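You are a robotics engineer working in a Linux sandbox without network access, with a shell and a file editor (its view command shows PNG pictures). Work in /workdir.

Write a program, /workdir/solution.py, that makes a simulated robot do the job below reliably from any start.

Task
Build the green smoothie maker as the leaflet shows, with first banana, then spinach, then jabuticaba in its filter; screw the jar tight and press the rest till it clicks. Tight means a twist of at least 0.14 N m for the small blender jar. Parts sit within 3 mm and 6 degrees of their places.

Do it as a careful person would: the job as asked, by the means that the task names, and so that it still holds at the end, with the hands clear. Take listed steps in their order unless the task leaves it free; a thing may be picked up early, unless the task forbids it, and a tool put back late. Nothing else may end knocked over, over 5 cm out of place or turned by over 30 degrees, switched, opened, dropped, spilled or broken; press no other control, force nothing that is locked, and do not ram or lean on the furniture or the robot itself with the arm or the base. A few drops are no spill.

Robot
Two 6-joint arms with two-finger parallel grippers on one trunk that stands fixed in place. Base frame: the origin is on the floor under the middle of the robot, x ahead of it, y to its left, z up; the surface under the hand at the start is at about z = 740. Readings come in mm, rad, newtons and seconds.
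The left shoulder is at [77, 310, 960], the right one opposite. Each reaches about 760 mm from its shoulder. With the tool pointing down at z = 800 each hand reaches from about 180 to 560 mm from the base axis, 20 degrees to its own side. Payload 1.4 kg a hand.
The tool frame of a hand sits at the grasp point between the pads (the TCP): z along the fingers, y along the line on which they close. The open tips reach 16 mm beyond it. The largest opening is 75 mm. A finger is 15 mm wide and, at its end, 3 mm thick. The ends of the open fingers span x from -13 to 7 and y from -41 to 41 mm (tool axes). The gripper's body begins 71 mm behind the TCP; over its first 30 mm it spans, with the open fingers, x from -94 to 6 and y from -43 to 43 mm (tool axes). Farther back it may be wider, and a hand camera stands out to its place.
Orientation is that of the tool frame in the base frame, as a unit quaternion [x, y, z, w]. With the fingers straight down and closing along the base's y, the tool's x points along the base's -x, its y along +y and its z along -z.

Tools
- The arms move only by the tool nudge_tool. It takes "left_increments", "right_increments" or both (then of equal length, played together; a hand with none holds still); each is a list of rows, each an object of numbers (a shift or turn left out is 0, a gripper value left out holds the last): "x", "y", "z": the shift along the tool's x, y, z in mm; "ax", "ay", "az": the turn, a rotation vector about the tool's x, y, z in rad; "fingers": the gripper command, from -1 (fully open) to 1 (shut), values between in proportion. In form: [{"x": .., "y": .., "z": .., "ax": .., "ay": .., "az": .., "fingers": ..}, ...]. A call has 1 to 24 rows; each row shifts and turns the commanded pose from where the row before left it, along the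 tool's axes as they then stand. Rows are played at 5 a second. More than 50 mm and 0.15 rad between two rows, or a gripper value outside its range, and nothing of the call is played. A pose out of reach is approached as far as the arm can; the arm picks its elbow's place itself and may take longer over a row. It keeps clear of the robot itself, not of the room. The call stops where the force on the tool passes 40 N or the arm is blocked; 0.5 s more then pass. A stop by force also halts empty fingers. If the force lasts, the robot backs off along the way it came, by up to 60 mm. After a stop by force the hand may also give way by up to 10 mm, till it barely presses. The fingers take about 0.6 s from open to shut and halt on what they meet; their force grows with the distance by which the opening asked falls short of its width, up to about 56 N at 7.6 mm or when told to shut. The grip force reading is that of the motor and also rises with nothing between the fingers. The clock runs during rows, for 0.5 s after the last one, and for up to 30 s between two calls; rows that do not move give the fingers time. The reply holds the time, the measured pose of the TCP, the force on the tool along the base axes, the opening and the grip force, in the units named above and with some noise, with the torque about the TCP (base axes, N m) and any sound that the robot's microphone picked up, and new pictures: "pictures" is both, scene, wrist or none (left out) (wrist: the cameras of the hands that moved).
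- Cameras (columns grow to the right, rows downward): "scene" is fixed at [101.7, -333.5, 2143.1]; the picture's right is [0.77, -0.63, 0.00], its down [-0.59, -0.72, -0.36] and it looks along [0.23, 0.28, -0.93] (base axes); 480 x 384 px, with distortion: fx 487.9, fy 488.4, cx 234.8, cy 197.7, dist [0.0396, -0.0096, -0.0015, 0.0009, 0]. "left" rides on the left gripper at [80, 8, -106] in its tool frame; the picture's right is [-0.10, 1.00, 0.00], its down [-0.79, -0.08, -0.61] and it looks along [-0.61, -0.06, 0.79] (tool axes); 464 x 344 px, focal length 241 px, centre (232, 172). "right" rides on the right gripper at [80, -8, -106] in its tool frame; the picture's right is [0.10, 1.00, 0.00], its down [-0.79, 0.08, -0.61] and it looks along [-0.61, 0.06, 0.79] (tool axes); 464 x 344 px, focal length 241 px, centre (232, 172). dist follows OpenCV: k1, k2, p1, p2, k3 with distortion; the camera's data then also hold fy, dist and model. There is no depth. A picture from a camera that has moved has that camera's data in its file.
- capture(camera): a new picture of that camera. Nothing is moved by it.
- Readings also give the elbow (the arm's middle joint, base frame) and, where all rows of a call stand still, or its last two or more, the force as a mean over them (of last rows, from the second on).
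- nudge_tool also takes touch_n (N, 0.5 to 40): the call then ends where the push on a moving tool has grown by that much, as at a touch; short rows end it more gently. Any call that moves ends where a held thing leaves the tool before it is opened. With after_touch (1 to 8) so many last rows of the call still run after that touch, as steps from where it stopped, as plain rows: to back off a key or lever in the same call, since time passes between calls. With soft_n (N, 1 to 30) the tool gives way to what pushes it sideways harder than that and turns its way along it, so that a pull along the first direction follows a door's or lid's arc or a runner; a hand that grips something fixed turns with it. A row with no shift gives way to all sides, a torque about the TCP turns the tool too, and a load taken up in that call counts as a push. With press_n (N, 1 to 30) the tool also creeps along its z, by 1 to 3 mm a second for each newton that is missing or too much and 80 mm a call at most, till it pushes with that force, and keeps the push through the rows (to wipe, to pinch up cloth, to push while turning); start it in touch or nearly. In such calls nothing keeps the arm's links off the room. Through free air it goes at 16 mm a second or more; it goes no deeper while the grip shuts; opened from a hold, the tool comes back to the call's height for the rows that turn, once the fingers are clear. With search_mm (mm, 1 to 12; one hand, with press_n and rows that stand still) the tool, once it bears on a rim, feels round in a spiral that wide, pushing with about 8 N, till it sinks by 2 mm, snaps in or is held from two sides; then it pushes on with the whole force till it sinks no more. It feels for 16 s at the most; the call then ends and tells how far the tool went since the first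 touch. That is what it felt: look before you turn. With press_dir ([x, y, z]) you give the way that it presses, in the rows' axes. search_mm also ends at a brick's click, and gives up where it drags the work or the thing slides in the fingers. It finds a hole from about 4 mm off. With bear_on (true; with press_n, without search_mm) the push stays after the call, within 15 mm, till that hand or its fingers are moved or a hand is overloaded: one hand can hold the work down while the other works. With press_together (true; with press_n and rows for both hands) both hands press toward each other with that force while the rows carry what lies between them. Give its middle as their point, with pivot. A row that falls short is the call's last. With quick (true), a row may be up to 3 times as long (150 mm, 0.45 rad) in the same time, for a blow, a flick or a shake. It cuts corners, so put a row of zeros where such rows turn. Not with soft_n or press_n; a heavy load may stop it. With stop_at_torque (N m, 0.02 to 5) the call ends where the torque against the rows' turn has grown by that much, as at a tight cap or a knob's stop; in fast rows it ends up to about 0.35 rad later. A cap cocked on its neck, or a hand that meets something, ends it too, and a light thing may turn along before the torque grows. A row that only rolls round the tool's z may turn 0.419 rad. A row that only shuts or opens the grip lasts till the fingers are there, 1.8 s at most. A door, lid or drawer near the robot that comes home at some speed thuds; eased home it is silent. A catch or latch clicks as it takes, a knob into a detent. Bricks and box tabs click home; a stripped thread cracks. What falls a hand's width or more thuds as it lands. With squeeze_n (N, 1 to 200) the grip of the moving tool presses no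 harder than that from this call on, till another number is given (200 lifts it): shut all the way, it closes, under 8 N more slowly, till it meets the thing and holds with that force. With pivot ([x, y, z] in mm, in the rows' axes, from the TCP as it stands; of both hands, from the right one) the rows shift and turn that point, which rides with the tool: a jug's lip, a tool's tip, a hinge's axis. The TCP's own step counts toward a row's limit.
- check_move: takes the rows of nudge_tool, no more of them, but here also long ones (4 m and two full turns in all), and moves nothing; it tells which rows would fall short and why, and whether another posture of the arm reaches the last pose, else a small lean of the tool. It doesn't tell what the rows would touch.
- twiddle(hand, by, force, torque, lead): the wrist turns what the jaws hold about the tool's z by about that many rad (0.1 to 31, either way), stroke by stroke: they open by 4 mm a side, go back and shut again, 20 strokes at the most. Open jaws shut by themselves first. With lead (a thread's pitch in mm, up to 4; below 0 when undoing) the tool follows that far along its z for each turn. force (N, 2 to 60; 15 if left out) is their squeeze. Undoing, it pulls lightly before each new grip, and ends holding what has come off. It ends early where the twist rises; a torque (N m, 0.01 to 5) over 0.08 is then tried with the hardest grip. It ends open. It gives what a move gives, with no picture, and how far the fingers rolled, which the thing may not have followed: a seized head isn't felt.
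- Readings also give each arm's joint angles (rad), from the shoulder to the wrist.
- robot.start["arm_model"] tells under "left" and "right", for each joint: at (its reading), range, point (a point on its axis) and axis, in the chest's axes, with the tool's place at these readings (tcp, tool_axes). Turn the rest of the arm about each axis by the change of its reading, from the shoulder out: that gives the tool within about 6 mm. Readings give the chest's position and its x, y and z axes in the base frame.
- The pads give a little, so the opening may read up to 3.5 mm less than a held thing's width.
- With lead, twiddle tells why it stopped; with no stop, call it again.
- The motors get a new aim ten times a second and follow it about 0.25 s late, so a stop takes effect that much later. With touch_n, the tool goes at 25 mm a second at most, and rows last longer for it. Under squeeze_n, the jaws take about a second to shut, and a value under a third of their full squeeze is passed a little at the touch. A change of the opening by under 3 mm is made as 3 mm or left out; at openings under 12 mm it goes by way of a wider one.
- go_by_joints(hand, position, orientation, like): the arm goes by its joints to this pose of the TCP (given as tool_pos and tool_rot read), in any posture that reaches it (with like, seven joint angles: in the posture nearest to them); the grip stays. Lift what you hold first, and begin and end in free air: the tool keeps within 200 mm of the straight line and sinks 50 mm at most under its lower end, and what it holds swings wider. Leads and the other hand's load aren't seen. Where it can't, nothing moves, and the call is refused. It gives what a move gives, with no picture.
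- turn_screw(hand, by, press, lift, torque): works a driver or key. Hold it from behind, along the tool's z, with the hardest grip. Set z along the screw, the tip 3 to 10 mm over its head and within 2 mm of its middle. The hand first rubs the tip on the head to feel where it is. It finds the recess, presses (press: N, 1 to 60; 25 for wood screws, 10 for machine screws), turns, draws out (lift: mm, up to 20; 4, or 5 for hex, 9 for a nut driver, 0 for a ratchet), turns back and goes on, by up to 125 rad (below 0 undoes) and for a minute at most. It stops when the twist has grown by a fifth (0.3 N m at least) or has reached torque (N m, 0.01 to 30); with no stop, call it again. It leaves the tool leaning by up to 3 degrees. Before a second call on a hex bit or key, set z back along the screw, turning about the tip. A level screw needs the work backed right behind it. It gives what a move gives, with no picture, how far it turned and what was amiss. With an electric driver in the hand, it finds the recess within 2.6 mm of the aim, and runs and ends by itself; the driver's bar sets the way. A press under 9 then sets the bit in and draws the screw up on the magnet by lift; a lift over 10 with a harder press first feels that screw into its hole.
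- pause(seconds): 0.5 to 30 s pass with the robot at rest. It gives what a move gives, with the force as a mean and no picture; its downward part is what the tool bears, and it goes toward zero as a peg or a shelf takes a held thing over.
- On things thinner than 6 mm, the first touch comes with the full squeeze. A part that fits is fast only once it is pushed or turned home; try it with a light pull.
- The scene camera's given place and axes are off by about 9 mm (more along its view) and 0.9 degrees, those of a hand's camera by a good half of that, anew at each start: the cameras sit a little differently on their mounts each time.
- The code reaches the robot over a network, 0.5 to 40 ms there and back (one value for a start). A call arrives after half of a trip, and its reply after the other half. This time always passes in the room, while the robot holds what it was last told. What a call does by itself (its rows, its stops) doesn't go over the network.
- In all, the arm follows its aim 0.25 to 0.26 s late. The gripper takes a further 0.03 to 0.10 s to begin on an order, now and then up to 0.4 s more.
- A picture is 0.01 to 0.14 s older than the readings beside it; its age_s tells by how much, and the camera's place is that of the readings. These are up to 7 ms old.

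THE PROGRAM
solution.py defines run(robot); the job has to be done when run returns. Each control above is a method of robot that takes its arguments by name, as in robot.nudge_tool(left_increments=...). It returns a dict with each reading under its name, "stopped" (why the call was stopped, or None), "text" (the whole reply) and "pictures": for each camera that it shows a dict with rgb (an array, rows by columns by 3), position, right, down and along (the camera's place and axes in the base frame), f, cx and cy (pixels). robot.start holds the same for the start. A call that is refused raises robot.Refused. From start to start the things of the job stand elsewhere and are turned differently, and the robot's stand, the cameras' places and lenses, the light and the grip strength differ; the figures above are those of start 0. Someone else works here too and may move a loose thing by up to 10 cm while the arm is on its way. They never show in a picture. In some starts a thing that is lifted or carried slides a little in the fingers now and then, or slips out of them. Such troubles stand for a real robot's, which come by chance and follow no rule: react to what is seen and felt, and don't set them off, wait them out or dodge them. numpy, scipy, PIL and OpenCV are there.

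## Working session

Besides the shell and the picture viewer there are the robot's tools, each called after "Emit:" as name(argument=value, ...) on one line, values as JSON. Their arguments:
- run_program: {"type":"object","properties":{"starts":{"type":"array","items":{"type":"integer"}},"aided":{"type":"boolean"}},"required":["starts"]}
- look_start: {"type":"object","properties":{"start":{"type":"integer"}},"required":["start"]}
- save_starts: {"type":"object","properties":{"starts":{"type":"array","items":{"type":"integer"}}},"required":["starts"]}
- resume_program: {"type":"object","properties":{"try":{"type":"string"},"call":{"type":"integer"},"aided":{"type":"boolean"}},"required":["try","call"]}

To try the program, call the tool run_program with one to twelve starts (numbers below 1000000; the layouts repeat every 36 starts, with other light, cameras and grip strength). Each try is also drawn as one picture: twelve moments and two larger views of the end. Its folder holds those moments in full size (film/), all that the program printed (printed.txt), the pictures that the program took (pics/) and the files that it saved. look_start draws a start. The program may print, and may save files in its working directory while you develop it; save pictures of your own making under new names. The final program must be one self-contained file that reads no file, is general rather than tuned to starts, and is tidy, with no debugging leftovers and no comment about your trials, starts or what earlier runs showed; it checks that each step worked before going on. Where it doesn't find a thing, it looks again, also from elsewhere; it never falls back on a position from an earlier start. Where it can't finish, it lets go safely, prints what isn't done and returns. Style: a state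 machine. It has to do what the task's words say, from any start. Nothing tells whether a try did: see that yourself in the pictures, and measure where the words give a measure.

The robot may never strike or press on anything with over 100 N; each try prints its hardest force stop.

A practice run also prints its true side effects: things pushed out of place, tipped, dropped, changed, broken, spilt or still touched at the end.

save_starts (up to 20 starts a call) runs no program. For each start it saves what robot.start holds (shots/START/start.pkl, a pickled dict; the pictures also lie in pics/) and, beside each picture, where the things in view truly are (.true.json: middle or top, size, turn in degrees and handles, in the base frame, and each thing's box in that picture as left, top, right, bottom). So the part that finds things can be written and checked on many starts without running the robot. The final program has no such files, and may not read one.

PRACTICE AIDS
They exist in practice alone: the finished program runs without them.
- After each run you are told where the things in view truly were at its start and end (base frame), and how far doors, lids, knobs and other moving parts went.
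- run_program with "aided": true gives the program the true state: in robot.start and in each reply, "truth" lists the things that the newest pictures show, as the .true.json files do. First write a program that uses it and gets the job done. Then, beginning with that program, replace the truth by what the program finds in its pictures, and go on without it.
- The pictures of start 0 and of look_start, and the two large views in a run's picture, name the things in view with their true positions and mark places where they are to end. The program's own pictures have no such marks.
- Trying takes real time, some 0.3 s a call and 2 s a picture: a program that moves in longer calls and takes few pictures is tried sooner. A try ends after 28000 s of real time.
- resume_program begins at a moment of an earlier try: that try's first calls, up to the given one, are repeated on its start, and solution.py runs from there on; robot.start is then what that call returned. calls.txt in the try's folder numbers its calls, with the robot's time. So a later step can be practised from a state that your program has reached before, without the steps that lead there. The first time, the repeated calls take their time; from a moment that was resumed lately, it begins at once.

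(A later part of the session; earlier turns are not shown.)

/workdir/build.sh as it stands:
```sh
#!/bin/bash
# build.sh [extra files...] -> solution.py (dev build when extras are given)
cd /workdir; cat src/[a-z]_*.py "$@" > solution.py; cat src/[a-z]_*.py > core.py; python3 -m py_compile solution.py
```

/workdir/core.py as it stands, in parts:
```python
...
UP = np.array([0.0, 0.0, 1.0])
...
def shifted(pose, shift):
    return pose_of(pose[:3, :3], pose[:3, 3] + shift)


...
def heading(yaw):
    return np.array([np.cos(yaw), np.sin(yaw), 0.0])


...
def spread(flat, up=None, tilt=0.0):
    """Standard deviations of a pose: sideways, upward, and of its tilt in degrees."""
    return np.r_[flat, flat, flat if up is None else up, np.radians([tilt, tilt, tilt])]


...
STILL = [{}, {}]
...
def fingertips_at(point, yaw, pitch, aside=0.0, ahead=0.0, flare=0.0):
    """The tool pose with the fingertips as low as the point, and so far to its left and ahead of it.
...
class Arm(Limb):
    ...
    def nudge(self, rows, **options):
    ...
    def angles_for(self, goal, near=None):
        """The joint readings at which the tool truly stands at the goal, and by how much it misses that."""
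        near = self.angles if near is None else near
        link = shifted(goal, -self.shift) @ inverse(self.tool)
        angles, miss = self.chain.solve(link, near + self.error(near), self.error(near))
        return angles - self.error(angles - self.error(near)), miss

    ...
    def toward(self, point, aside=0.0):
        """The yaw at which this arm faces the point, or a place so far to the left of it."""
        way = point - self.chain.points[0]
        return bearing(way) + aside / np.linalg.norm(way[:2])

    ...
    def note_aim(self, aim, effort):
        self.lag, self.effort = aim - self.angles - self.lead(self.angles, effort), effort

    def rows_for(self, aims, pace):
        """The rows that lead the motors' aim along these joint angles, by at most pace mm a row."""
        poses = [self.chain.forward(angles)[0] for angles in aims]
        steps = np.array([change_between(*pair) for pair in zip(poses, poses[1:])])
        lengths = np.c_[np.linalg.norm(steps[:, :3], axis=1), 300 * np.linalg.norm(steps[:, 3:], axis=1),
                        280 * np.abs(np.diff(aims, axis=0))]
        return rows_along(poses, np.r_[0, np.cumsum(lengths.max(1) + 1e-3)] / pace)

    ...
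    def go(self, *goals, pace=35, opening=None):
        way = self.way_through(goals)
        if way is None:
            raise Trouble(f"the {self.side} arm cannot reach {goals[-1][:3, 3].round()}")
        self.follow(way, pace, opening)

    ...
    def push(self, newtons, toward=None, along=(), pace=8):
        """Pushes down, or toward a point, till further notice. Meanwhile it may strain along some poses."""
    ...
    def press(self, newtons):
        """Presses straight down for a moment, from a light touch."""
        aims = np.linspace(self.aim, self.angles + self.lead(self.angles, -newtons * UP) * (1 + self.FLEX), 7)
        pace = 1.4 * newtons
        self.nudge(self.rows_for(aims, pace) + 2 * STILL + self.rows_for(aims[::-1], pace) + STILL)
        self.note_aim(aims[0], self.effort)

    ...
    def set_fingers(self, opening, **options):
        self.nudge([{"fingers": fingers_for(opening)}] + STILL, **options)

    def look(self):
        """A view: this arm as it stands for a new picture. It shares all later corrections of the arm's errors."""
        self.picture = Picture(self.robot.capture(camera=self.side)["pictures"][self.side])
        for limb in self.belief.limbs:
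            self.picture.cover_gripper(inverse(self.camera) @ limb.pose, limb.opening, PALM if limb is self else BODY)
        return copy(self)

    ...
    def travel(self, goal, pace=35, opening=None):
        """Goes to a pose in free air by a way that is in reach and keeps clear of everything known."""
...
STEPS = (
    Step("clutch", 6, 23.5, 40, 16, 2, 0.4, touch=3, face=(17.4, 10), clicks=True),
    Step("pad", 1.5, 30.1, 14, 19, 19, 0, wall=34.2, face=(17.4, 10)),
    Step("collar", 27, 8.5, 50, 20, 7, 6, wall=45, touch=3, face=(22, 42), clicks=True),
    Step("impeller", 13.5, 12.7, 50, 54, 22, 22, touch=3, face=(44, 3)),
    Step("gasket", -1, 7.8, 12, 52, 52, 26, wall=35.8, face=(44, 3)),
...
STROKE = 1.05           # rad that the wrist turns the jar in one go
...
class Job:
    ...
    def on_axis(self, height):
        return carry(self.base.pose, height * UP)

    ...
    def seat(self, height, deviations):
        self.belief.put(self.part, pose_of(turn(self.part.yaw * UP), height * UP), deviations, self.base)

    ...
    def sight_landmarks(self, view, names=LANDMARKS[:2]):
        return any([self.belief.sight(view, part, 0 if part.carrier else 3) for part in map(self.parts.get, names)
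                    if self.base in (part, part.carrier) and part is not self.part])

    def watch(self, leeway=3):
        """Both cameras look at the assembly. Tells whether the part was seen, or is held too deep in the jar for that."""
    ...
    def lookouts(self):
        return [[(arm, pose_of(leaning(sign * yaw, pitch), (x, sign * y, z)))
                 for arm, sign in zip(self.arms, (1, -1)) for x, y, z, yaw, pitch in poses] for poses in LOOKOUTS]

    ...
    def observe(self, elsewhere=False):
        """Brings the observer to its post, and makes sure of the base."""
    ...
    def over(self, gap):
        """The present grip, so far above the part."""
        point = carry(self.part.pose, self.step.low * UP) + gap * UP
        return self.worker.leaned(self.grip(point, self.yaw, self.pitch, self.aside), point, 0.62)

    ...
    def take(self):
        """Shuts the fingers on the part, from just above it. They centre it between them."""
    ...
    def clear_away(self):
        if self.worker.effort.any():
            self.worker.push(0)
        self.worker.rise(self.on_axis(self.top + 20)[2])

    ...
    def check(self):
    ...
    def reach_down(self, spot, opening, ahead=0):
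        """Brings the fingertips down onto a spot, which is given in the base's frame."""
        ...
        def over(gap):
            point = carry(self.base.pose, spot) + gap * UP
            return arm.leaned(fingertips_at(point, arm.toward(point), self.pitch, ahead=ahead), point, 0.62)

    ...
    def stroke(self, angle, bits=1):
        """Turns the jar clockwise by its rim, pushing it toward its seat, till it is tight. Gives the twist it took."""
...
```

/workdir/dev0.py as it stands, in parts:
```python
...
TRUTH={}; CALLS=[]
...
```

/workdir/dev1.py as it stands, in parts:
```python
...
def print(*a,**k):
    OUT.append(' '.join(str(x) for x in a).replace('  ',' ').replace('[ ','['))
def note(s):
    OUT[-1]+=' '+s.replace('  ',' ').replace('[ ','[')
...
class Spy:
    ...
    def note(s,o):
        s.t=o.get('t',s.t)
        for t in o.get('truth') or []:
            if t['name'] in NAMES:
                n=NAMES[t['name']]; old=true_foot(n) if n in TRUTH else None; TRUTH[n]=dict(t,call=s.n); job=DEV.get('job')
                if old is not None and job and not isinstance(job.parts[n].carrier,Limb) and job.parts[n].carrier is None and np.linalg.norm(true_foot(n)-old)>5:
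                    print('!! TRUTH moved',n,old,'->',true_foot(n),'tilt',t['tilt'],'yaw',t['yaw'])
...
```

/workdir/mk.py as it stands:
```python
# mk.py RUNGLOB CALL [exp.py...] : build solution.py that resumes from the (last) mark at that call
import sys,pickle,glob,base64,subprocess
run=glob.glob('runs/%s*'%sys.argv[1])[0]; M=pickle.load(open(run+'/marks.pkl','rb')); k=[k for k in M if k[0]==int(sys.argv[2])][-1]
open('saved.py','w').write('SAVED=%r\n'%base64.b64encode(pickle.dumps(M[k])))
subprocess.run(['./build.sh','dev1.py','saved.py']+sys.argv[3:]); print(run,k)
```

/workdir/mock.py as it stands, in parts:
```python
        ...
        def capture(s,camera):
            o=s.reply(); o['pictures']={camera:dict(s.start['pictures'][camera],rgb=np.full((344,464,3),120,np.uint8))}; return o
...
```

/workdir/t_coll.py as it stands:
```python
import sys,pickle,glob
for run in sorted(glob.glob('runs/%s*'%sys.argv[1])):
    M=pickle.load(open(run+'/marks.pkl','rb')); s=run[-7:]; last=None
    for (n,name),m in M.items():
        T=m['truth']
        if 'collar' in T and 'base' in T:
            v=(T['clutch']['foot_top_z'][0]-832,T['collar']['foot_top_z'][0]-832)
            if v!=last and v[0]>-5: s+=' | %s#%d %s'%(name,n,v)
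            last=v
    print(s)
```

```bash
cd /workdir && cat > x_pop.py <<'E'
def experiment(job):
    job.todo=[STEPS[-1]]; job.worker,job.observer=job.arms[::-1]; job.clear_away()
    R,L=job.worker,job.observer
    R.travel(next(p for a,p in job.lookouts()[0] if a is R))
    job.worker,job.observer=L,R; job.observe()
    def tt(s):
        R.look(); B=np.array(TRUTH['base']['centre'])
        note(s+' '+' '.join('%s %s z%s t%d'%(n[:4],(np.array(TRUTH[n]['centre'])-B)[:2].astype(int),(np.array(TRUTH[n]['foot_top_z'])-832).astype(int),TRUTH[n]['tilt']) for n in ('collar','lid','cap')))
    tt('start')
    for rnd in range(3):
        yaw=L.toward(job.base.foot); at=lambda a: fingertips_at(job.on_axis(165),yaw,60,ahead=a)
        L.travel(at(-75),opening=0,pace=20); L.go(at(-58),pace=5)
        for a in range(-54,-20,4):
            L.nudge(L.rows_for([L.aim,L.aim+L.angles_for(shifted(L.pose,4*heading(yaw)))[0]-L.angles],3)+STILL) if 0 else None
            aim=L.aim+L.angles_for(shifted(L.pose,4*heading(yaw)))[0]-L.angles; L.nudge(L.rows_for([L.aim,aim],3)+STILL); L.note_aim(aim,L.effort); tt('shove %d'%a)
            if TRUTH['collar']['tilt']>=3: break
        L.go(at(-80),pace=4); tt('off')
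        job.pitch=54; job.reach_down(215*UP,20); L.push(3); tt('touch')
        for n in (8,14,18,22):
            try: L.press(n)
            except Trouble as e: L.push(3)
            tt('press %d'%n)
        job.clear_away(); tt('clear')
E
python3 mk.py 043_start11 798 x_pop.py
```

```text
runs/043_start11 (798, 'CHECK cap')
```

Emit:
resume_program(try="043_start11", call=798, aided=true)

```text
start 11: the program ran to its end; ended at 1444 s after 112 calls; force stops 0; side effects: none; picture: runs/044_start11/film.png
truly, at the start (base frame, mm): green motor base middle [534.0, -21.0, 793.0], turned -112.0 degrees; jar pad middle [467.0, 329.0, 758.0], turned -89.0 degrees; impeller plate middle [360.0, 302.0, 759.0], turned -89.0 degrees; gasket middle [470.0, 194.0, 757.0], turned -89.0 degrees; filter tube middle [456.0, -382.0, 817.0], turned -99.0 degrees; banana chunk middle [358.0, -195.0, 768.0], turned -99.0 degrees; frozen spinach ball middle [345.0, -279.0, 764.0], turned -99.0 degrees; frozen jabuticaba middle [332.0, -363.0, 763.0], turned -99.0 degrees; drive clutch middle [356.0, 166.0, 756.0], turned -89.0 degrees; jar collar middle [575.0, 332.0, 769.0], turned -89.0 degrees; small blender jar middle [554.0, -270.0, 823.0], turned -99.0 degrees; black jar lid middle [578.0, 197.0, 761.0], turned -89.0 degrees; filler cap middle [550.0, -396.0, 762.0], turned -99.0 degrees; grey draining board middle [469.0, 259.0, 747.0], turned -89.0 degrees; beige fruit board middle [449.0, -295.0, 746.0], turned -99.0 degrees
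truly, at the end (base frame, mm): green motor base middle [534.0, -21.0, 793.0], turned -113.0 degrees; gasket middle [537.0, -22.0, 860.0], turned -111.0 degrees; filter tube middle [537.0, -23.0, 927.0], turned -56.0 degrees; banana chunk middle [538.0, -22.0, 896.0], turned -89.0 degrees; frozen spinach ball middle [536.0, -22.0, 930.0], turned -73.0 degrees; frozen jabuticaba middle [539.0, -25.0, 958.0], turned -57.0 degrees; jar collar middle [538.0, -23.0, 859.0], turned -131.0 degrees; small blender jar middle [530.0, -40.0, 937.0], turned -116.0 degrees; black jar lid middle [538.0, -23.0, 1018.0], turned -112.0 degrees; filler cap middle [538.0, -23.0, 1034.0], turned -58.0 degrees; beige fruit board middle [449.0, -295.0, 746.0], turned -99.0 degrees; grey draining board middle [469.0, 260.0, 747.0], turned -89.0 degrees; blender leaflet middle [775.0, 251.0, 873.0], turned -85.0 degrees
```

```bash
cd /workdir && cut -c1-170 runs/044_start11/log.txt | grep -v "final\|cap est" | sed 's/ look[0-9]* //; s/coll/c/' | head -70
```

```text
#804 r: base 0.74 c 0.62
#805 r: start c [4 -1] z[6 48] t0 lid [4 -1] z[173 200] t0 cap [4 -1] z[188 216] t0
#810 r: shove -54 c [5 -2] z[7 51] t1 lid [7 -4] z[173 203] t1 cap [8 -4] z[189 218] t1
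#812 r: shove -50 c [5 -2] z[6 52] t2 lid [11 -6] z[172 204] t2 cap [11 -6] z[189 219] t2
#814 r: shove -46 c [5 -3] z[5 54] t4 lid [14 -8] z[171 206] t4 cap [15 -8] z[189 220] t4
#816 r: off c [4 -2] z[8 50] t0 lid [4 -2] z[174 201] t0 cap [4 -2] z[189 217] t0
#820 r: base 0.77 c 0.57 jar 0.27 -filt 0.00 lid 0.83 -cap 0.00/0.40
#821 l: lid 0.83(2) cap 0.59
  settle [-0.7 -1.  4.6] -> [-1.1 -0.6 0.8] 9
#834 r: touch c [4 -2] z[7 50] t0 lid [4 -2] z[174 201] t0 cap [4 -2] z[189 217] t0
#836 r: press 8 c [4 -2] z[7 50] t0 lid [4 -2] z[174 201] t0 cap [4 -2] z[189 217] t0
#838 r: press 14 c [4 -2] z[7 50] t0 lid [4 -2] z[174 201] t0 cap [4 -2] z[189 217] t0
#840 r: press 18 c [4 -2] z[6 48] t0 lid [4 -2] z[173 200] t0 cap [4 -2] z[188 216] t0
#842 r: press 22 c [4 -2] z[6 48] t0 lid [4 -2] z[173 200] t0 cap [4 -2] z[188 216] t0
#845 r: clear c [4 -2] z[6 48] t0 lid [4 -2] z[173 200] t0 cap [4 -2] z[188 216] t0
#850 r: shove -54 c [5 -2] z[6 50] t1 lid [7 -3] z[172 201] t1 cap [7 -4] z[188 217] t1
#852 r: shove -50 c [5 -2] z[5 53] t2 lid [11 -5] z[172 204] t2 cap [12 -6] z[189 219] t2
#854 r: shove -46 c [5 -3] z[5 55] t4 lid [15 -8] z[171 206] t4 cap [16 -8] z[189 221] t4
#856 r: off c [4 -2] z[8 50] t0 lid [4 -2] z[174 201] t0 cap [4 -2] z[189 217] t0
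#860 r: base 0.77 c 0.58 jar 0.33 -filt 0.00 lid 0.82 -cap 0.00/0.38
#861 l: lid 0.83 cap 0.61
  settle [-0.  0.6 4.4] -> [0.1 1. 0.5] 1
#866 r: touch c [4 -2] z[7 50] t0 lid [4 -2] z[174 201] t0 cap [4 -2] z[189 217] t0
#868 r: press 8 c [4 -2] z[7 50] t0 lid [4 -2] z[174 201] t0 cap [4 -2] z[189 217] t0
#870 r: press 14 c [4 -2] z[7 50] t0 lid [4 -2] z[174 201] t0 cap [4 -2] z[189 217] t0
#872 r: press 18 c [4 -2] z[6 48] t0 lid [4 -2] z[173 200] t0 cap [4 -2] z[188 216] t0
#874 r: press 22 c [4 -2] z[6 48] t0 lid [4 -2] z[173 200] t0 cap [4 -2] z[188 216] t0
#877 r: clear c [4 -2] z[6 48] t0 lid [4 -2] z[173 200] t0 cap [4 -2] z[188 216] t0
#882 r: shove -54 c [5 -2] z[6 49] t1 lid [6 -3] z[172 201] t1 cap [6 -3] z[188 217] t1
#884 r: shove -50 c [5 -2] z[6 52] t2 lid [10 -5] z[173 203] t2 cap [10 -5] z[189 219] t2
#886 r: shove -46 c [5 -3] z[5 54] t4 lid [14 -7] z[172 206] t4 cap [15 -8] z[189 220] t4
#888 r: off c [4 -2] z[8 50] t0 lid [4 -2] z[174 201] t0 cap [4 -2] z[189 217] t0
#892 r: base 0.74 c 0.62 jar 0.31 -filt 0.00 lid 0.81 -cap 0.00/0.27
#893 l: lid 0.81 cap 0.64
  settle [-0.2 1.3 4.3] -> [-0.2 -0.8 0.5] 2
#899 r: touch c [4 -2] z[7 50] t0 lid [4 -2] z[174 201] t0 cap [4 -2] z[189 217] t0
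#901 r: press 8 c [4 -2] z[7 50] t0 lid [4 -2] z[174 201] t0 cap [4 -2] z[189 217] t0
#903 r: press 14 c [4 -2] z[7 50] t0 lid [4 -2] z[174 201] t0 cap [4 -2] z[189 217] t0
#905 r: press 18 c [4 -2] z[6 48] t0 lid [4 -2] z[173 200] t0 cap [4 -2] z[188 216] t0
#907 r: press 22 c [4 -2] z[6 48] t0 lid [4 -2] z[173 200] t0 cap [4 -2] z[188 216] t0
#910 r: clear c [4 -2] z[6 48] t0 lid [4 -2] z[173 200] t0 cap [4 -2] z[188 216] t0
END t1444 calls 910 looks 38 real 290 cpu 8
```

```bash
cd /workdir; python3 t_coll.py 040_start[137] | cut -c1-260; grep "^==" runs/043_start11/log.txt | grep "ADVANCE\|CHECK\|RELEASE" | tr '\n' ';' | sed 's/== //g; s/ t[0-9]* try.//g'
```

```text
_start1 | INSERT clutch#53 (17.0, -84.0) | RELEASE clutch#69 (0.0, -84.0) | CHECK pad#107 (2.0, -84.0) | CARRY collar#130 (2.0, -53.0) | INSERT collar#137 (2.0, 17.0) | RELEASE collar#143 (2.0, 7.0) | TAMP collar#147 (2.0, 8.0) | CHECK collar#158 (2.0, 6.0) | 
_start3 | INSERT clutch#54 (18.0, -84.0) | RELEASE clutch#71 (0.0, -84.0) | CHECK pad#108 (2.0, -84.0) | CARRY collar#128 (2.0, -56.0) | INSERT collar#134 (2.0, 22.0) | RELEASE collar#150 (2.0, 7.0) | TAMP collar#154 (2.0, 8.0) | CHECK collar#165 (2.0, 6.0)
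_start7 | INSERT clutch#69 (12.0, -84.0) | RELEASE clutch#104 (0.0, -84.0) | RECOVER pad#147 (-3.0, -84.0) | CARRY collar#173 (-3.0, -51.0) | INSERT collar#180 (-3.0, 17.0) | RELEASE collar#189 (-2.0, 8.0) | TAMP collar#193 (-2.0, 5.0) | RECOVER collar#206 (2.
RELEASE clutch #69;CHECK clutch #73;ADVANCE clutch #75;RELEASE pad #106;CHECK pad #108;ADVANCE pad #110;RELEASE collar #157;CHECK collar #161;CHECK collar #176;ADVANCE collar #178;RELEASE impeller #215;CHECK impeller #219;ADVANCE impeller #221;RELEASE gasket #248;CHECK gasket #250;ADVANCE gasket #252;RELEASE jar #354;CHECK jar #358;ADVANCE jar #494;RELEASE filter #562;CHECK filter #565;ADVANCE filter #567;RELEASE banana #603;CHECK banana #606;ADVANCE banana #607;RELEASE spinach #650;CHECK spinach #652;ADVANCE spinach #653;RELEASE jabuticaba #697;CHECK jabuticaba #699;ADVANCE jabuticaba #700;RELEASE lid #750;CHECK lid #754;ADVANCE lid #756;RELEASE cap #794;CHECK cap #798;ADVANCE cap #800;
```

```bash
cd /workdir && cat > x_pop.py <<'E'
def experiment(job):
    job.todo=list(STEPS[6:]); R,L=job.worker,job.observer
    def tt(s):
        L.look(); B=np.array(TRUTH['base']['centre'])
        note(s+' '+' '.join('%s %s z%s t%d'%(n[:4],(np.array(TRUTH[n]['centre'])-B)[:2].astype(int),(np.array(TRUTH[n]['foot_top_z'])-832).astype(int),TRUTH[n]['tilt']) for n in ('collar','jar','filter')))
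    tt('start')
    for rnd in range(2):
        job.pitch=46; job.reach_down(165*UP,34); R.push(3); tt('touch')
        for n in (6,10,14,18,22):
            try: R.press(n)
            except Trouble as e: R.push(3)
            tt('press %d'%n)
        job.clear_away(); tt('clear')
E
python3 mk.py 043_start11 567 x_pop.py
```

```text
runs/043_start11 (567, 'LOCATE banana')
```

Emit:
resume_program(try="043_start11", call=567, aided=true)

```text
start 11: the program ran to its end; ended at 983 s after 54 calls; force stops 0; side effects: none; picture: runs/045_start11/film.png
truly, at the start (base frame, mm): green motor base middle [534.0, -21.0, 793.0], turned -112.0 degrees; jar pad middle [467.0, 329.0, 758.0], turned -89.0 degrees; impeller plate middle [360.0, 302.0, 759.0], turned -89.0 degrees; gasket middle [470.0, 194.0, 757.0], turned -89.0 degrees; filter tube middle [456.0, -382.0, 817.0], turned -99.0 degrees; banana chunk middle [358.0, -195.0, 768.0], turned -99.0 degrees; frozen spinach ball middle [345.0, -279.0, 764.0], turned -99.0 degrees; frozen jabuticaba middle [332.0, -363.0, 763.0], turned -99.0 degrees; drive clutch middle [356.0, 166.0, 756.0], turned -89.0 degrees; jar collar middle [575.0, 332.0, 769.0], turned -89.0 degrees; small blender jar middle [554.0, -270.0, 823.0], turned -99.0 degrees; black jar lid middle [578.0, 197.0, 761.0], turned -89.0 degrees; filler cap middle [550.0, -396.0, 762.0], turned -99.0 degrees; grey draining board middle [469.0, 259.0, 747.0], turned -89.0 degrees; beige fruit board middle [449.0, -295.0, 746.0], turned -99.0 degrees
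truly, at the end (base frame, mm): green motor base middle [534.0, -21.0, 793.0], turned -113.0 degrees; impeller plate middle [538.0, -24.0, 867.0], turned -132.0 degrees; gasket middle [537.0, -23.0, 862.0], turned -113.0 degrees; filter tube middle [536.0, -23.0, 929.0], turned -42.0 degrees; banana chunk middle [358.0, -195.0, 768.0], turned -99.0 degrees; frozen spinach ball middle [345.0, -279.0, 764.0], turned -99.0 degrees; frozen jabuticaba middle [332.0, -363.0, 763.0], turned -99.0 degrees; jar collar middle [538.0, -23.0, 861.0], turned -134.0 degrees; small blender jar middle [529.0, -40.0, 939.0], turned -118.0 degrees; black jar lid middle [578.0, 197.0, 761.0], turned -89.0 degrees; filler cap middle [550.0, -396.0, 762.0], turned -99.0 degrees; grey draining board middle [469.0, 260.0, 747.0], turned -89.0 degrees; beige fruit board middle [449.0, -295.0, 746.0], turned -99.0 degrees; blender leaflet middle [775.0, 251.0, 873.0], turned -85.0 degrees
```

```bash
cd /workdir && cut -c1-190 runs/045_start11/log.txt | grep -v "final\|filter est" | sed 's/ look[0-9]* //; s/coll/c/' | head -70
```

```text
#568 l: start c [4 -1] z[6 48] t0 jar [-4 -19] z[30 180] t0 filt [3 -1] z[26 165] t0
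#571 l: base 0.65 c 0.67 jar 0.47 filt 0.48
#572 r: jar 0.32 -filt 0.00/0.16
  settle [0.3 1.4 1.9] -> [-0.4 -0.6 0.7] 3
#580 l: touch c [4 -1] z[6 48] t0 jar [-4 -19] z[30 180] t0 filt [3 -1] z[26 165] t0
#582 l: press 6 c [4 -1] z[6 48] t0 jar [-4 -19] z[30 180] t0 filt [3 -1] z[26 165] t0
#584 l: press 10 c [4 -1] z[6 48] t0 jar [-4 -19] z[30 180] t0 filt [3 -1] z[26 165] t0
#586 l: press 14 c [4 -2] z[7 52] t1 jar [-6 -20] z[30 184] t1 filt [-4 0] z[27 172] t5
#588 l: press 18 c [4 -2] z[7 50] t1 jar [-6 -20] z[31 183] t1 filt [-4 0] z[27 172] t5
#590 l: press 22 c [4 -2] z[7 50] t0 jar [-5 -19] z[32 182] t0 filt [-3 0] z[27 171] t5
#594 l: clear c [4 -2] z[8 50] t0 jar [-5 -19] z[32 182] t0 filt [2 -2] z[28 167] t0
#596 l: base 0.59 c 0.61 jar 0.37 filt 0.40
#597 r: jar 0.30 -filt 0.00/0.20
  settle [0.5 0.2 4. ] -> [-0.7 -0.5 -0.1] 5
#607 l: touch c [4 -2] z[7 50] t0 jar [-5 -19] z[32 182] t0 filt [2 -2] z[27 167] t0
#609 l: press 6 c [4 -2] z[7 50] t0 jar [-5 -19] z[32 182] t0 filt [2 -2] z[27 167] t0
#611 l: press 10 c [4 -2] z[7 50] t0 jar [-6 -19] z[31 183] t0 filt [-3 2] z[27 172] t5
#613 l: press 14 c [4 -2] z[7 51] t1 jar [-6 -19] z[31 183] t1 filt [-4 2] z[27 172] t6
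#615 l: press 18 c [4 -2] z[7 51] t1 jar [-6 -19] z[31 183] t1 filt [-4 2] z[27 172] t6
#617 l: press 22 c [4 -2] z[7 50] t0 jar [-6 -19] z[32 182] t0 filt [-3 2] z[27 172] t5
#621 l: clear c [4 -2] z[8 50] t0 jar [-5 -19] z[32 182] t0 filt [2 -2] z[28 167] t0
END t983 calls 621 looks 19 real 164 cpu 4
```

```bash
cd /workdir && cat > x_pop.py <<'E'
def experiment(job):
    W,O=job.worker,job.observer
    def tt(s):
        O.look(); B=np.array(TRUTH['base']['centre'])
        note(s+' '+' '.join('%s %s z%s t%d y%d'%(n[:4],(np.array(TRUTH[n]['centre'])-B)[:2].astype(int),(np.array(TRUTH[n]['foot_top_z'])-832).astype(int),TRUTH[n]['tilt'],TRUTH[n]['yaw']) for n in ('collar',)))
    tt('start')
    for rnd in range(3):
        job.seat(6,spread(.5,1,.5)); job.yaw=job.yaw_at_base
        W.travel(job.over(40),pace=15,opening=24); job.watch(); W.go(job.over(3),pace=6); job.take(); tt('held')
        for n in (2,4,6,8,10):
            try: W.push(-n)
            except Trouble as e: break
            tt('pull %d'%n)
            if TRUTH['collar']['foot_top_z'][1]-832>51: break
        W.push(2); tt('down'); W.push(0); W.set_fingers(24); job.seat(8,spread(1,1,1)); job.clear_away(); tt('let go')
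        job.reach_down(22*UP,42,ahead=6); W.push(3)
        for n in (10,16,22):
            try: W.press(n)
            except Trouble as e: W.push(3)
            tt('press %d'%n)
        job.clear_away(); tt('clear')
E
python3 mk.py 043_start11 176 x_pop.py
```

```text
runs/043_start11 (176, 'CHECK collar')
```

Emit:
resume_program(try="043_start11", call=176, aided=true)

```text
start 11: the program ran to its end; ended at 476 s after 132 calls; force stops 0; side effects: none; picture: runs/046_start11/film.png
truly, at the start (base frame, mm): green motor base middle [534.0, -21.0, 793.0], turned -112.0 degrees; jar pad middle [467.0, 329.0, 758.0], turned -89.0 degrees; impeller plate middle [360.0, 302.0, 759.0], turned -89.0 degrees; gasket middle [470.0, 194.0, 757.0], turned -89.0 degrees; filter tube middle [456.0, -382.0, 817.0], turned -99.0 degrees; banana chunk middle [358.0, -195.0, 768.0], turned -99.0 degrees; frozen spinach ball middle [345.0, -279.0, 764.0], turned -99.0 degrees; frozen jabuticaba middle [332.0, -363.0, 763.0], turned -99.0 degrees; drive clutch middle [356.0, 166.0, 756.0], turned -89.0 degrees; jar collar middle [575.0, 332.0, 769.0], turned -89.0 degrees; small blender jar middle [554.0, -270.0, 823.0], turned -99.0 degrees; black jar lid middle [578.0, 197.0, 761.0], turned -89.0 degrees; filler cap middle [550.0, -396.0, 762.0], turned -99.0 degrees; grey draining board middle [469.0, 259.0, 747.0], turned -89.0 degrees; beige fruit board middle [449.0, -295.0, 746.0], turned -99.0 degrees
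truly, at the end (base frame, mm): green motor base middle [534.0, -22.0, 793.0], turned -111.0 degrees; jar pad middle [538.0, -23.0, 835.0], turned -126.0 degrees; impeller plate middle [360.0, 302.0, 759.0], turned -89.0 degrees; gasket middle [470.0, 194.0, 757.0], turned -89.0 degrees; filter tube middle [456.0, -382.0, 817.0], turned -99.0 degrees; banana chunk middle [358.0, -195.0, 768.0], turned -99.0 degrees; frozen spinach ball middle [345.0, -279.0, 764.0], turned -99.0 degrees; drive clutch middle [537.0, -23.0, 841.0], turned -97.0 degrees; jar collar middle [537.0, -23.0, 859.0], turned -85.0 degrees; small blender jar middle [554.0, -270.0, 823.0], turned -99.0 degrees; black jar lid middle [578.0, 197.0, 761.0], turned -89.0 degrees; filler cap middle [550.0, -396.0, 762.0], turned -99.0 degrees; beige fruit board middle [449.0, -295.0, 746.0], turned -99.0 degrees; grey draining board middle [469.0, 259.0, 747.0], turned -89.0 degrees; blender leaflet middle [775.0, 251.0, 873.0], turned -85.0 degrees
```

```bash
cd /workdir && cut -c1-150 runs/046_start11/log.txt | grep -v "final\|collar est\|settle\|base 0\|: coll 0" | sed 's/ look[0-9]* //; s/coll/c/' | head -70
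```

```text
#177 r: start c [4 -2] z[6 48] t0 y-124
  #184 t293 l {'squeeze_n': 50} f [-2.6 3.1 1.1] w 8.5 gf 44.9 | 
#185 r: held c [4 -2] z[6 48] t0 y-123
#187 r: pull 2 c [4 -2] z[6 48] t0 y-123
#189 r: pull 4 c [4 -2] z[6 48] t0 y-123
#191 r: pull 6 c [4 -2] z[6 48] t0 y-123
#193 r: pull 8 c [4 -2] z[6 48] t0 y-123
#195 r: pull 10 c [4 -2] z[6 48] t0 y-123
#197 r: down c [4 -2] z[6 48] t0 y-123
#202 r: let go c [4 -2] z[6 48] t0 y-123
#213 r: press 10 c [4 -2] z[6 48] t0 y-123
#215 r: press 16 c [4 -2] z[6 48] t0 y-123
#217 r: press 22 c [4 -2] z[6 48] t0 y-123
#221 r: clear c [4 -2] z[6 48] t0 y-123
  #227 t358 l {'squeeze_n': 50} f [0. 2.1 0.8] w 8.5 gf 47.4 | 
#228 r: held c [4 -2] z[6 48] t0 y-123
#230 r: pull 2 c [4 -2] z[6 48] t0 y-123
#232 r: pull 4 c [4 -1] z[6 48] t0 y-122
#234 r: pull 6 c [3 -1] z[6 48] t0 y-122
#236 r: pull 8 c [3 -1] z[6 48] t0 y-122
  #237 t367 l f [0.2 0.2 -0.8] w 8.5 gf 46.1 | heard: pop
#238 r: pull 10 c [27 -21] z[54 114] t10 y-121
#240 r: down c [19 -15] z[42 98] t7 y-120
#244 r: let go c [22 -18] z[12 62] t4 y-120
#265 r: press 10 c [20 -13] z[17 59] t0 y-118
#267 r: press 16 c [19 -13] z[17 59] t0 y-118
  #268 t418 l f [-3.4 1.7 -0.4] w 42.6 gf 0.1 | stopped in row 10 (left hand): the arm was blocked (hand on something outside); the commanded pose is 
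#270 r: press 22 c [19 -14] z[17 60] t0 y-118
#274 r: clear c [17 -11] z[13 62] t4 y-117
  #280 t433 l {'squeeze_n': 50} f [2.8 -3.6 0.3] w 8.5 gf 44.5 | 
#281 r: held c [3 -1] z[8 51] t1 y-85
#283 r: pull 2 c [3 -5] z[12 56] t1 y-85
#285 r: down c [3 -1] z[7 50] t0 y-85
#290 r: let go c [3 -2] z[8 50] t0 y-85
#300 r: press 10 c [4 -2] z[8 50] t0 y-85
#302 r: press 16 c [3 -1] z[8 50] t0 y-85
  #303 t471 l f [-1.1 1.2 2.1] w 42.3 gf 0.0 | heard: snap
#304 r: press 22 c [3 -1] z[6 48] t0 y-85
#308 r: clear c [3 -1] z[6 48] t0 y-85
END t476 calls 308 looks 45 real 253 cpu 8
```

```bash
cd /workdir && cat > x_pop.py <<'E'
def experiment(job):
    job.todo=[STEPS[-1]]; job.worker,job.observer=job.arms[::-1]; job.clear_away()
    R,L=job.worker,job.observer
    R.travel(next(p for a,p in job.lookouts()[0] if a is R))
    job.worker,job.observer=L,R; job.todo=[STEPS[2]]; job.observe()
    def tt(s):
        R.look(); B=np.array(TRUTH['base']['centre'])
        note(s+' '+' '.join('%s %s z%s t%d y%d'%(n[:4],(np.array(TRUTH[n]['centre'])-B)[:2].astype(int),(np.array(TRUTH[n]['foot_top_z'])-832).astype(int),TRUTH[n]['tilt'],TRUTH[n]['yaw']) for n in ('collar','jar')))
    tt('start')
    yaw=L.toward(job.base.foot)-.2
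    over=lambda back,gap,pitch=68: fingertips_at(job.on_axis(47+gap),yaw,pitch,ahead=-26-back)
    L.travel(over(110,60))
    for rnd in range(2):
        for back, gap, pace in ((90, 40, 35), (25, 12, 15), (0, 7, 6)):
            L.go(over(back, gap), pace=pace); job.sight_landmarks(L.look())
        L.go(over(0,0),pace=3); L.push(3); tt('touch')
        for n in (10,14,17,20,23,26):
            try: L.press(n)
            except Trouble as e: L.push(3)
            tt('press %d'%n)
        L.push(0); L.go(over(10, 10), over(90, 40), pace=12); tt('clear')
        if rnd: break
        at=lambda a: fingertips_at(job.on_axis(165),yaw+.2,60,ahead=a)
        L.travel(at(-75),opening=0,pace=20); L.go(at(-60),pace=5)
        for a in range(-54,-20,4):
            aim=L.aim+L.angles_for(shifted(L.pose,3*heading(yaw+.2)))[0]-L.angles; L.nudge(L.rows_for([L.aim,aim],3)+STILL); L.note_aim(aim,L.effort); tt('shove %d f%s'%(a,L.force))
            if TRUTH['collar']['tilt']>=2: break
        L.go(at(-80),pace=4); tt('off'); L.travel(over(110,60),opening=75)
E
python3 mk.py 043_start11 798 x_pop.py
```

```text
runs/043_start11 (798, 'CHECK cap')
```

Emit:
resume_program(try="043_start11", call=798, aided=true)

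```text
start 11: the program ran to its end; ended at 1386 s after 83 calls; force stops 0; side effects: none; picture: runs/047_start11/film.png
truly, at the start (base frame, mm): green motor base middle [534.0, -21.0, 793.0], turned -112.0 degrees; jar pad middle [467.0, 329.0, 758.0], turned -89.0 degrees; impeller plate middle [360.0, 302.0, 759.0], turned -89.0 degrees; gasket middle [470.0, 194.0, 757.0], turned -89.0 degrees; filter tube middle [456.0, -382.0, 817.0], turned -99.0 degrees; banana chunk middle [358.0, -195.0, 768.0], turned -99.0 degrees; frozen spinach ball middle [345.0, -279.0, 764.0], turned -99.0 degrees; frozen jabuticaba middle [332.0, -363.0, 763.0], turned -99.0 degrees; drive clutch middle [356.0, 166.0, 756.0], turned -89.0 degrees; jar collar middle [575.0, 332.0, 769.0], turned -89.0 degrees; small blender jar middle [554.0, -270.0, 823.0], turned -99.0 degrees; black jar lid middle [578.0, 197.0, 761.0], turned -89.0 degrees; filler cap middle [550.0, -396.0, 762.0], turned -99.0 degrees; grey draining board middle [469.0, 259.0, 747.0], turned -89.0 degrees; beige fruit board middle [449.0, -295.0, 746.0], turned -99.0 degrees
truly, at the end (base frame, mm): green motor base middle [534.0, -21.0, 793.0], turned -112.0 degrees; gasket middle [537.0, -23.0, 860.0], turned -111.0 degrees; filter tube middle [537.0, -23.0, 928.0], turned -56.0 degrees; banana chunk middle [538.0, -22.0, 896.0], turned -88.0 degrees; frozen spinach ball middle [536.0, -22.0, 931.0], turned -73.0 degrees; frozen jabuticaba middle [539.0, -25.0, 959.0], turned -56.0 degrees; jar collar middle [538.0, -23.0, 859.0], turned -131.0 degrees; small blender jar middle [530.0, -40.0, 938.0], turned -115.0 degrees; black jar lid middle [538.0, -23.0, 1018.0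], turned -112.0 degrees; filler cap middle [538.0, -23.0, 1034.0], turned -58.0 degrees; grey draining board middle [469.0, 260.0, 747.0], turned -89.0 degrees; beige fruit board middle [449.0, -295.0, 746.0], turned -99.0 degrees; blender leaflet middle [775.0, 251.0, 873.0], turned -85.0 degrees
```

```bash
cd /workdir && cut -c1-170 runs/047_start11/log.txt | grep -v "final\|collar est\|settle\|base 0\|: coll 0" | sed 's/ look[0-9]* //; s/coll/c/' | head -70
```

```text
#805 r: start c [4 -1] z[6 48] t0 y-130 jar [-4 -18] z[30 180] t0 y-115
#818 r: touch c [4 -1] z[6 48] t0 y-130 jar [-4 -18] z[30 180] t0 y-115
#820 r: press 10 c [4 -1] z[6 48] t0 y-130 jar [-4 -18] z[30 180] t0 y-115
#822 r: press 14 c [4 -1] z[6 48] t0 y-131 jar [-4 -18] z[30 180] t0 y-115
  #823 t1291 l f [-0.9 1.3 1.2] w 75.0 gf 0.0 | heard: snap
#824 r: press 17 c [4 -2] z[6 48] t0 y-131 jar [-4 -19] z[31 181] t0 y-115
#826 r: press 20 c [4 -2] z[6 48] t0 y-131 jar [-4 -19] z[31 181] t0 y-115
#828 r: press 23 c [4 -2] z[6 48] t0 y-131 jar [-4 -19] z[31 181] t0 y-115
#830 r: press 26 c [4 -2] z[6 48] t0 y-131 jar [-4 -19] z[31 181] t0 y-115
#834 r: clear c [4 -2] z[6 48] t0 y-131 jar [-4 -19] z[31 181] t0 y-115
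#840 r: shove -54 f[-1.8 0.5 -1.1] c [4 -2] z[6 48] t0 y-131 jar [-4 -19] z[31 181] t0 y-115
#842 r: shove -50 f[-3.6 1.9 1.5] c [4 -2] z[6 48] t0 y-131 jar [-4 -19] z[31 181] t0 y-115
#844 r: shove -46 f[-5.  3.5 0. ] c [4 -2] z[6 49] t0 y-131 jar [-4 -19] z[31 181] t0 y-115
#846 r: shove -42 f[-5.6 3.1 1. ] c [4 -2] z[6 49] t0 y-131 jar [-4 -20] z[31 181] t0 y-115
#848 r: shove -38 f[-5.6 4.1 3. ] c [5 -2] z[6 50] t1 y-131 jar [-2 -20] z[31 183] t1 y-115
#850 r: shove -34 f[-4.9 3.9 2.1] c [5 -2] z[6 52] t2 y-130 jar [-1 -21] z[31 184] t2 y-115
#852 r: off c [4 -2] z[6 48] t0 y-130 jar [-4 -19] z[31 181] t0 y-115
#865 r: touch c [4 -2] z[6 48] t0 y-130 jar [-4 -19] z[31 181] t0 y-115
#867 r: press 10 c [4 -2] z[6 48] t0 y-130 jar [-4 -19] z[31 181] t0 y-115
#869 r: press 14 c [4 -2] z[6 48] t0 y-130 jar [-4 -19] z[31 181] t0 y-115
#871 r: press 17 c [4 -2] z[6 48] t0 y-130 jar [-4 -19] z[31 181] t0 y-115
#873 r: press 20 c [4 -2] z[6 48] t0 y-131 jar [-4 -19] z[31 181] t0 y-115
#875 r: press 23 c [4 -2] z[6 48] t0 y-131 jar [-4 -19] z[31 181] t0 y-115
#877 r: press 26 c [4 -2] z[6 48] t0 y-131 jar [-4 -19] z[31 181] t0 y-115
#881 r: clear c [4 -2] z[6 48] t0 y-131 jar [-4 -19] z[31 181] t0 y-115
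END t1386 calls 881 looks 31 real 242 cpu 6
```

```bash
cd /workdir
cat > x_pop.py <<'E'
def experiment(job):
    job.check(); L,R=job.observer,job.worker=job.arms; job.observe()
    def tt(s):
        R.robot.capture(camera='left'); R.robot.capture(camera='right'); B=np.array(TRUTH['base']['centre'])
        print(s+' base %s %d '%(B,TRUTH['base']['yaw'])+' '.join('%s %s z%s t%d y%d'%(n[:4],(np.array(TRUTH[n]['centre'])-B)[:2].astype(int),(np.array(TRUTH[n]['foot_top_z'])-832).astype(int),TRUTH[n]['tilt'],TRUTH[n]['yaw']) for n in ('collar','jar')))
    tt('start')
    yaw=L.toward(job.base.foot)-.2
    over=lambda back,gap,pitch=68: fingertips_at(job.on_axis(47+gap),yaw,pitch,ahead=-26-back)
    for back, gap, pace in ((90, 40, 35), (25, 12, 15), (0, 7, 6)):
        L.go(over(back, gap), pace=pace); job.sight_landmarks(L.look())
    L.go(over(0,0),pace=3); L.push(3); tt('touch')
    for n in (14,17,20,23,26):
        L.press(n); tt('press %d'%n)
        if not job.belief.unsnapped: break
    L.push(0); L.go(over(10, 10), over(90, 40), pace=12); tt('clear'); job.observe()
    for k in range(5): job.stroke(STROKE)
    for k in range(3):
        t=job.stroke(STROKE,bits=14); tt('tight %.2f'%t)
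E
python3 mk.py 043_start11 358 x_pop.py
```

```text
runs/043_start11 (358, 'CHECK jar')
```

Emit:
resume_program(try="043_start11", call=358, aided=true)

```text
start 11: the program ran to its end; ended at 824 s after 170 calls; force stops 0; side effects: none; picture: runs/048_start11/film.png
truly, at the start (base frame, mm): green motor base middle [534.0, -21.0, 793.0], turned -112.0 degrees; jar pad middle [467.0, 329.0, 758.0], turned -89.0 degrees; impeller plate middle [360.0, 302.0, 759.0], turned -89.0 degrees; gasket middle [470.0, 194.0, 757.0], turned -89.0 degrees; filter tube middle [456.0, -382.0, 817.0], turned -99.0 degrees; banana chunk middle [358.0, -195.0, 768.0], turned -99.0 degrees; frozen spinach ball middle [345.0, -279.0, 764.0], turned -99.0 degrees; frozen jabuticaba middle [332.0, -363.0, 763.0], turned -99.0 degrees; drive clutch middle [356.0, 166.0, 756.0], turned -89.0 degrees; jar collar middle [575.0, 332.0, 769.0], turned -89.0 degrees; small blender jar middle [554.0, -270.0, 823.0], turned -99.0 degrees; black jar lid middle [578.0, 197.0, 761.0], turned -89.0 degrees; filler cap middle [550.0, -396.0, 762.0], turned -99.0 degrees; grey draining board middle [469.0, 259.0, 747.0], turned -89.0 degrees; beige fruit board middle [449.0, -295.0, 746.0], turned -99.0 degrees
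truly, at the end (base frame, mm): green motor base middle [534.0, -21.0, 793.0], turned -113.0 degrees; impeller plate middle [537.0, -23.0, 865.0], turned -152.0 degrees; gasket middle [537.0, -22.0, 860.0], turned -133.0 degrees; filter tube middle [456.0, -382.0, 817.0], turned -99.0 degrees; banana chunk middle [358.0, -195.0, 768.0], turned -99.0 degrees; frozen spinach ball middle [345.0, -279.0, 764.0], turned -99.0 degrees; frozen jabuticaba middle [332.0, -363.0, 763.0], turned -99.0 degrees; jar collar middle [537.0, -22.0, 859.0], turned -153.0 degrees; small blender jar middle [523.0, -35.0, 937.0], turned -138.0 degrees; black jar lid middle [578.0, 197.0, 761.0], turned -89.0 degrees; filler cap middle [550.0, -396.0, 762.0], turned -99.0 degrees; grey draining board middle [469.0, 260.0, 747.0], turned -89.0 degrees; beige fruit board middle [449.0, -295.0, 746.0], turned -99.0 degrees; blender leaflet middle [775.0, 251.0, 873.0], turned -85.0 degrees
```

```bash
cd /workdir && cut -c1-200 runs/048_start11/log.txt | grep -v "final\|collar est\|base 0\|: coll 0\|n': 7}\|l:$" | sed 's/ look[0-9]* //; s/coll/c/' | head -70
```

```text
== CHECK jar #358 t526 try0
#360 r: jar 0.40(2)
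  jar est [-0. -0.6 36.9] tilt 0.2 | err [-0.2 -0.1 1.9] true tilt 0 yaw -108
start base [534. -21. 793.] -112 c [4 -2] z[6 48] t0 y-123 jar [-2 -20] z[35 185] t0 y-108
touch base [534. -21. 793.] -112 c [4 -2] z[6 48] t0 y-123 jar [-2 -20] z[35 185] t0 y-108
  #376 t547 l f [0.1 0.5 2.6] w 75.0 gf 0.0 | heard: snap
press 14 base [534. -21. 793.] -112 c [4 -2] z[6 48] t0 y-123 jar [-2 -20] z[36 186] t0 y-108
clear base [534. -21. 793.] -112 c [4 -2] z[6 48] t0 y-123 jar [-2 -20] z[36 186] t0 y-108
  settle [-1.2 -2.7 3.7] -> [0.2 -0.  1. ] 2
  #393 t572 r {'squeeze_n': 200} f [0. -0.7 -0.6] w 2.3 gf 59.1 |  tw0.08
  stroke 60 pitch 56 rim 47.4 screwed 60 handle -171 twist 0.00 true: jar -166.0 tilt 0 35.0 c -123.0 6.0 base -112.0
  settle [-1.9 -2.3 -1.3] -> [-0.3 0.6 -2.7] 5
  #409 t604 r {'squeeze_n': 200} f [-0.9 -0.5 -0.5] w 3.9 gf 58.9 | 
  #411 t612 r f [-1.6 -0.8 8.2] w 3.7 gf 58.8 | heard: pop tw0.11
  stroke 60 pitch 56 rim 47.2 screwed 119 handle 130 twist 0.00 true: jar 135.0 tilt 0 34.0 c -125.0 6.0 base -112.0
  settle [-0.5 -2.1 1.9] -> [0.1 0. -0.2] 1
  #421 t630 r {'squeeze_n': 200} f [0.5 0.6 -0.2] w 3.5 gf 59.0 |  tw0.09
  stroke 60 pitch 56 rim 45.2 screwed 178 handle 70 twist 0.00 true: jar 73.0 tilt 0 33.0 c -125.0 6.0 base -112.0
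  settle [-1.6 -2.2 0.8] -> [0.5 -0.6 -1.6] 5
  #437 t661 r {'squeeze_n': 200} f [-1.3 -1.  0.4] w 3.2 gf 58.4 |  tw0.06
  stroke 60 pitch 56 rim 45.5 screwed 237 handle 11 twist 0.00 true: jar 14.0 tilt 0 32.0 c -126.0 6.0 base -112.0
  settle [-1.6 -1.5 5.6] -> [0.5 0. 0.9] 4
  #452 t691 r {'squeeze_n': 200} f [0.3 0. 0.3] w 3.2 gf 58.7 |  tw0.03
  stroke 60 pitch 56 rim 47.1 screwed 296 handle -48 twist 0.00 true: jar -43.0 tilt 0 31.0 c -126.0 6.0 base -112.0
  settle [-1.8 -1.1 5.8] -> [-0.1 0.8 -0.5] 6
  #469 t725 r {'squeeze_n': 200} f [0. 0.7 0.3] w 3.2 gf 58.9 |  tw0.05 tw0.11 tw0.09 tw0.11 tw0.13 tw0.16 tw0.08 tw0.14 tw0.08 tw0.00 tw0.12 tw0.10 tw0.17 tw0.08
  stroke 60 pitch 56 rim 47.3 screwed 355 handle -106 twist 0.07 true: jar -100.0 tilt 0 30.0 c -128.0 6.0 base -112.0
tight 0.07 base [534. -21. 793.] -112 c [4 -1] z[6 48] t0 y-128 jar [1 -19] z[30 180] t0 y-100
  settle [-2.4 -1.7 1.4] -> [0.2 -0.5 0.1] 2
  #497 t775 r {'squeeze_n': 200} f [1.2 0.4 1.9] w 3.5 gf 59.6 |  tw0.23 tw0.28 tw0.34 tw0.30 tw0.43 tw0.42
  stroke 60 pitch 56 rim 46.9 screwed 379 handle -130 twist 0.35 true: jar -122.0 tilt 0 30.0 c -137.0 6.0 base -113.0
tight 0.35 base [534. -21. 793.] -113 c [4 -1] z[6 48] t0 y-137 jar [-6 -17] z[30 180] t0 y-122
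  settle [-1. -1.2 3.6] -> [-0.2 0.2 0.1] 2
  #517 t808 r {'squeeze_n': 200} f [-0.1 0.  0.5] w 3.0 gf 59.4 |  tw0.31 tw0.28 tw0.35 tw0.45
  stroke 60 pitch 56 rim 45.9 screwed 393 handle -145 twist 0.33 true: jar -138.0 tilt 0 30.0 c -153.0 6.0 base -113.0
tight 0.33 base [534. -21. 793.] -113 c [3 -1] z[6 48] t0 y-153 jar [-11 -14] z[30 180] t0 y-138
END t824 calls 528 looks 15 real 434 cpu 5
```

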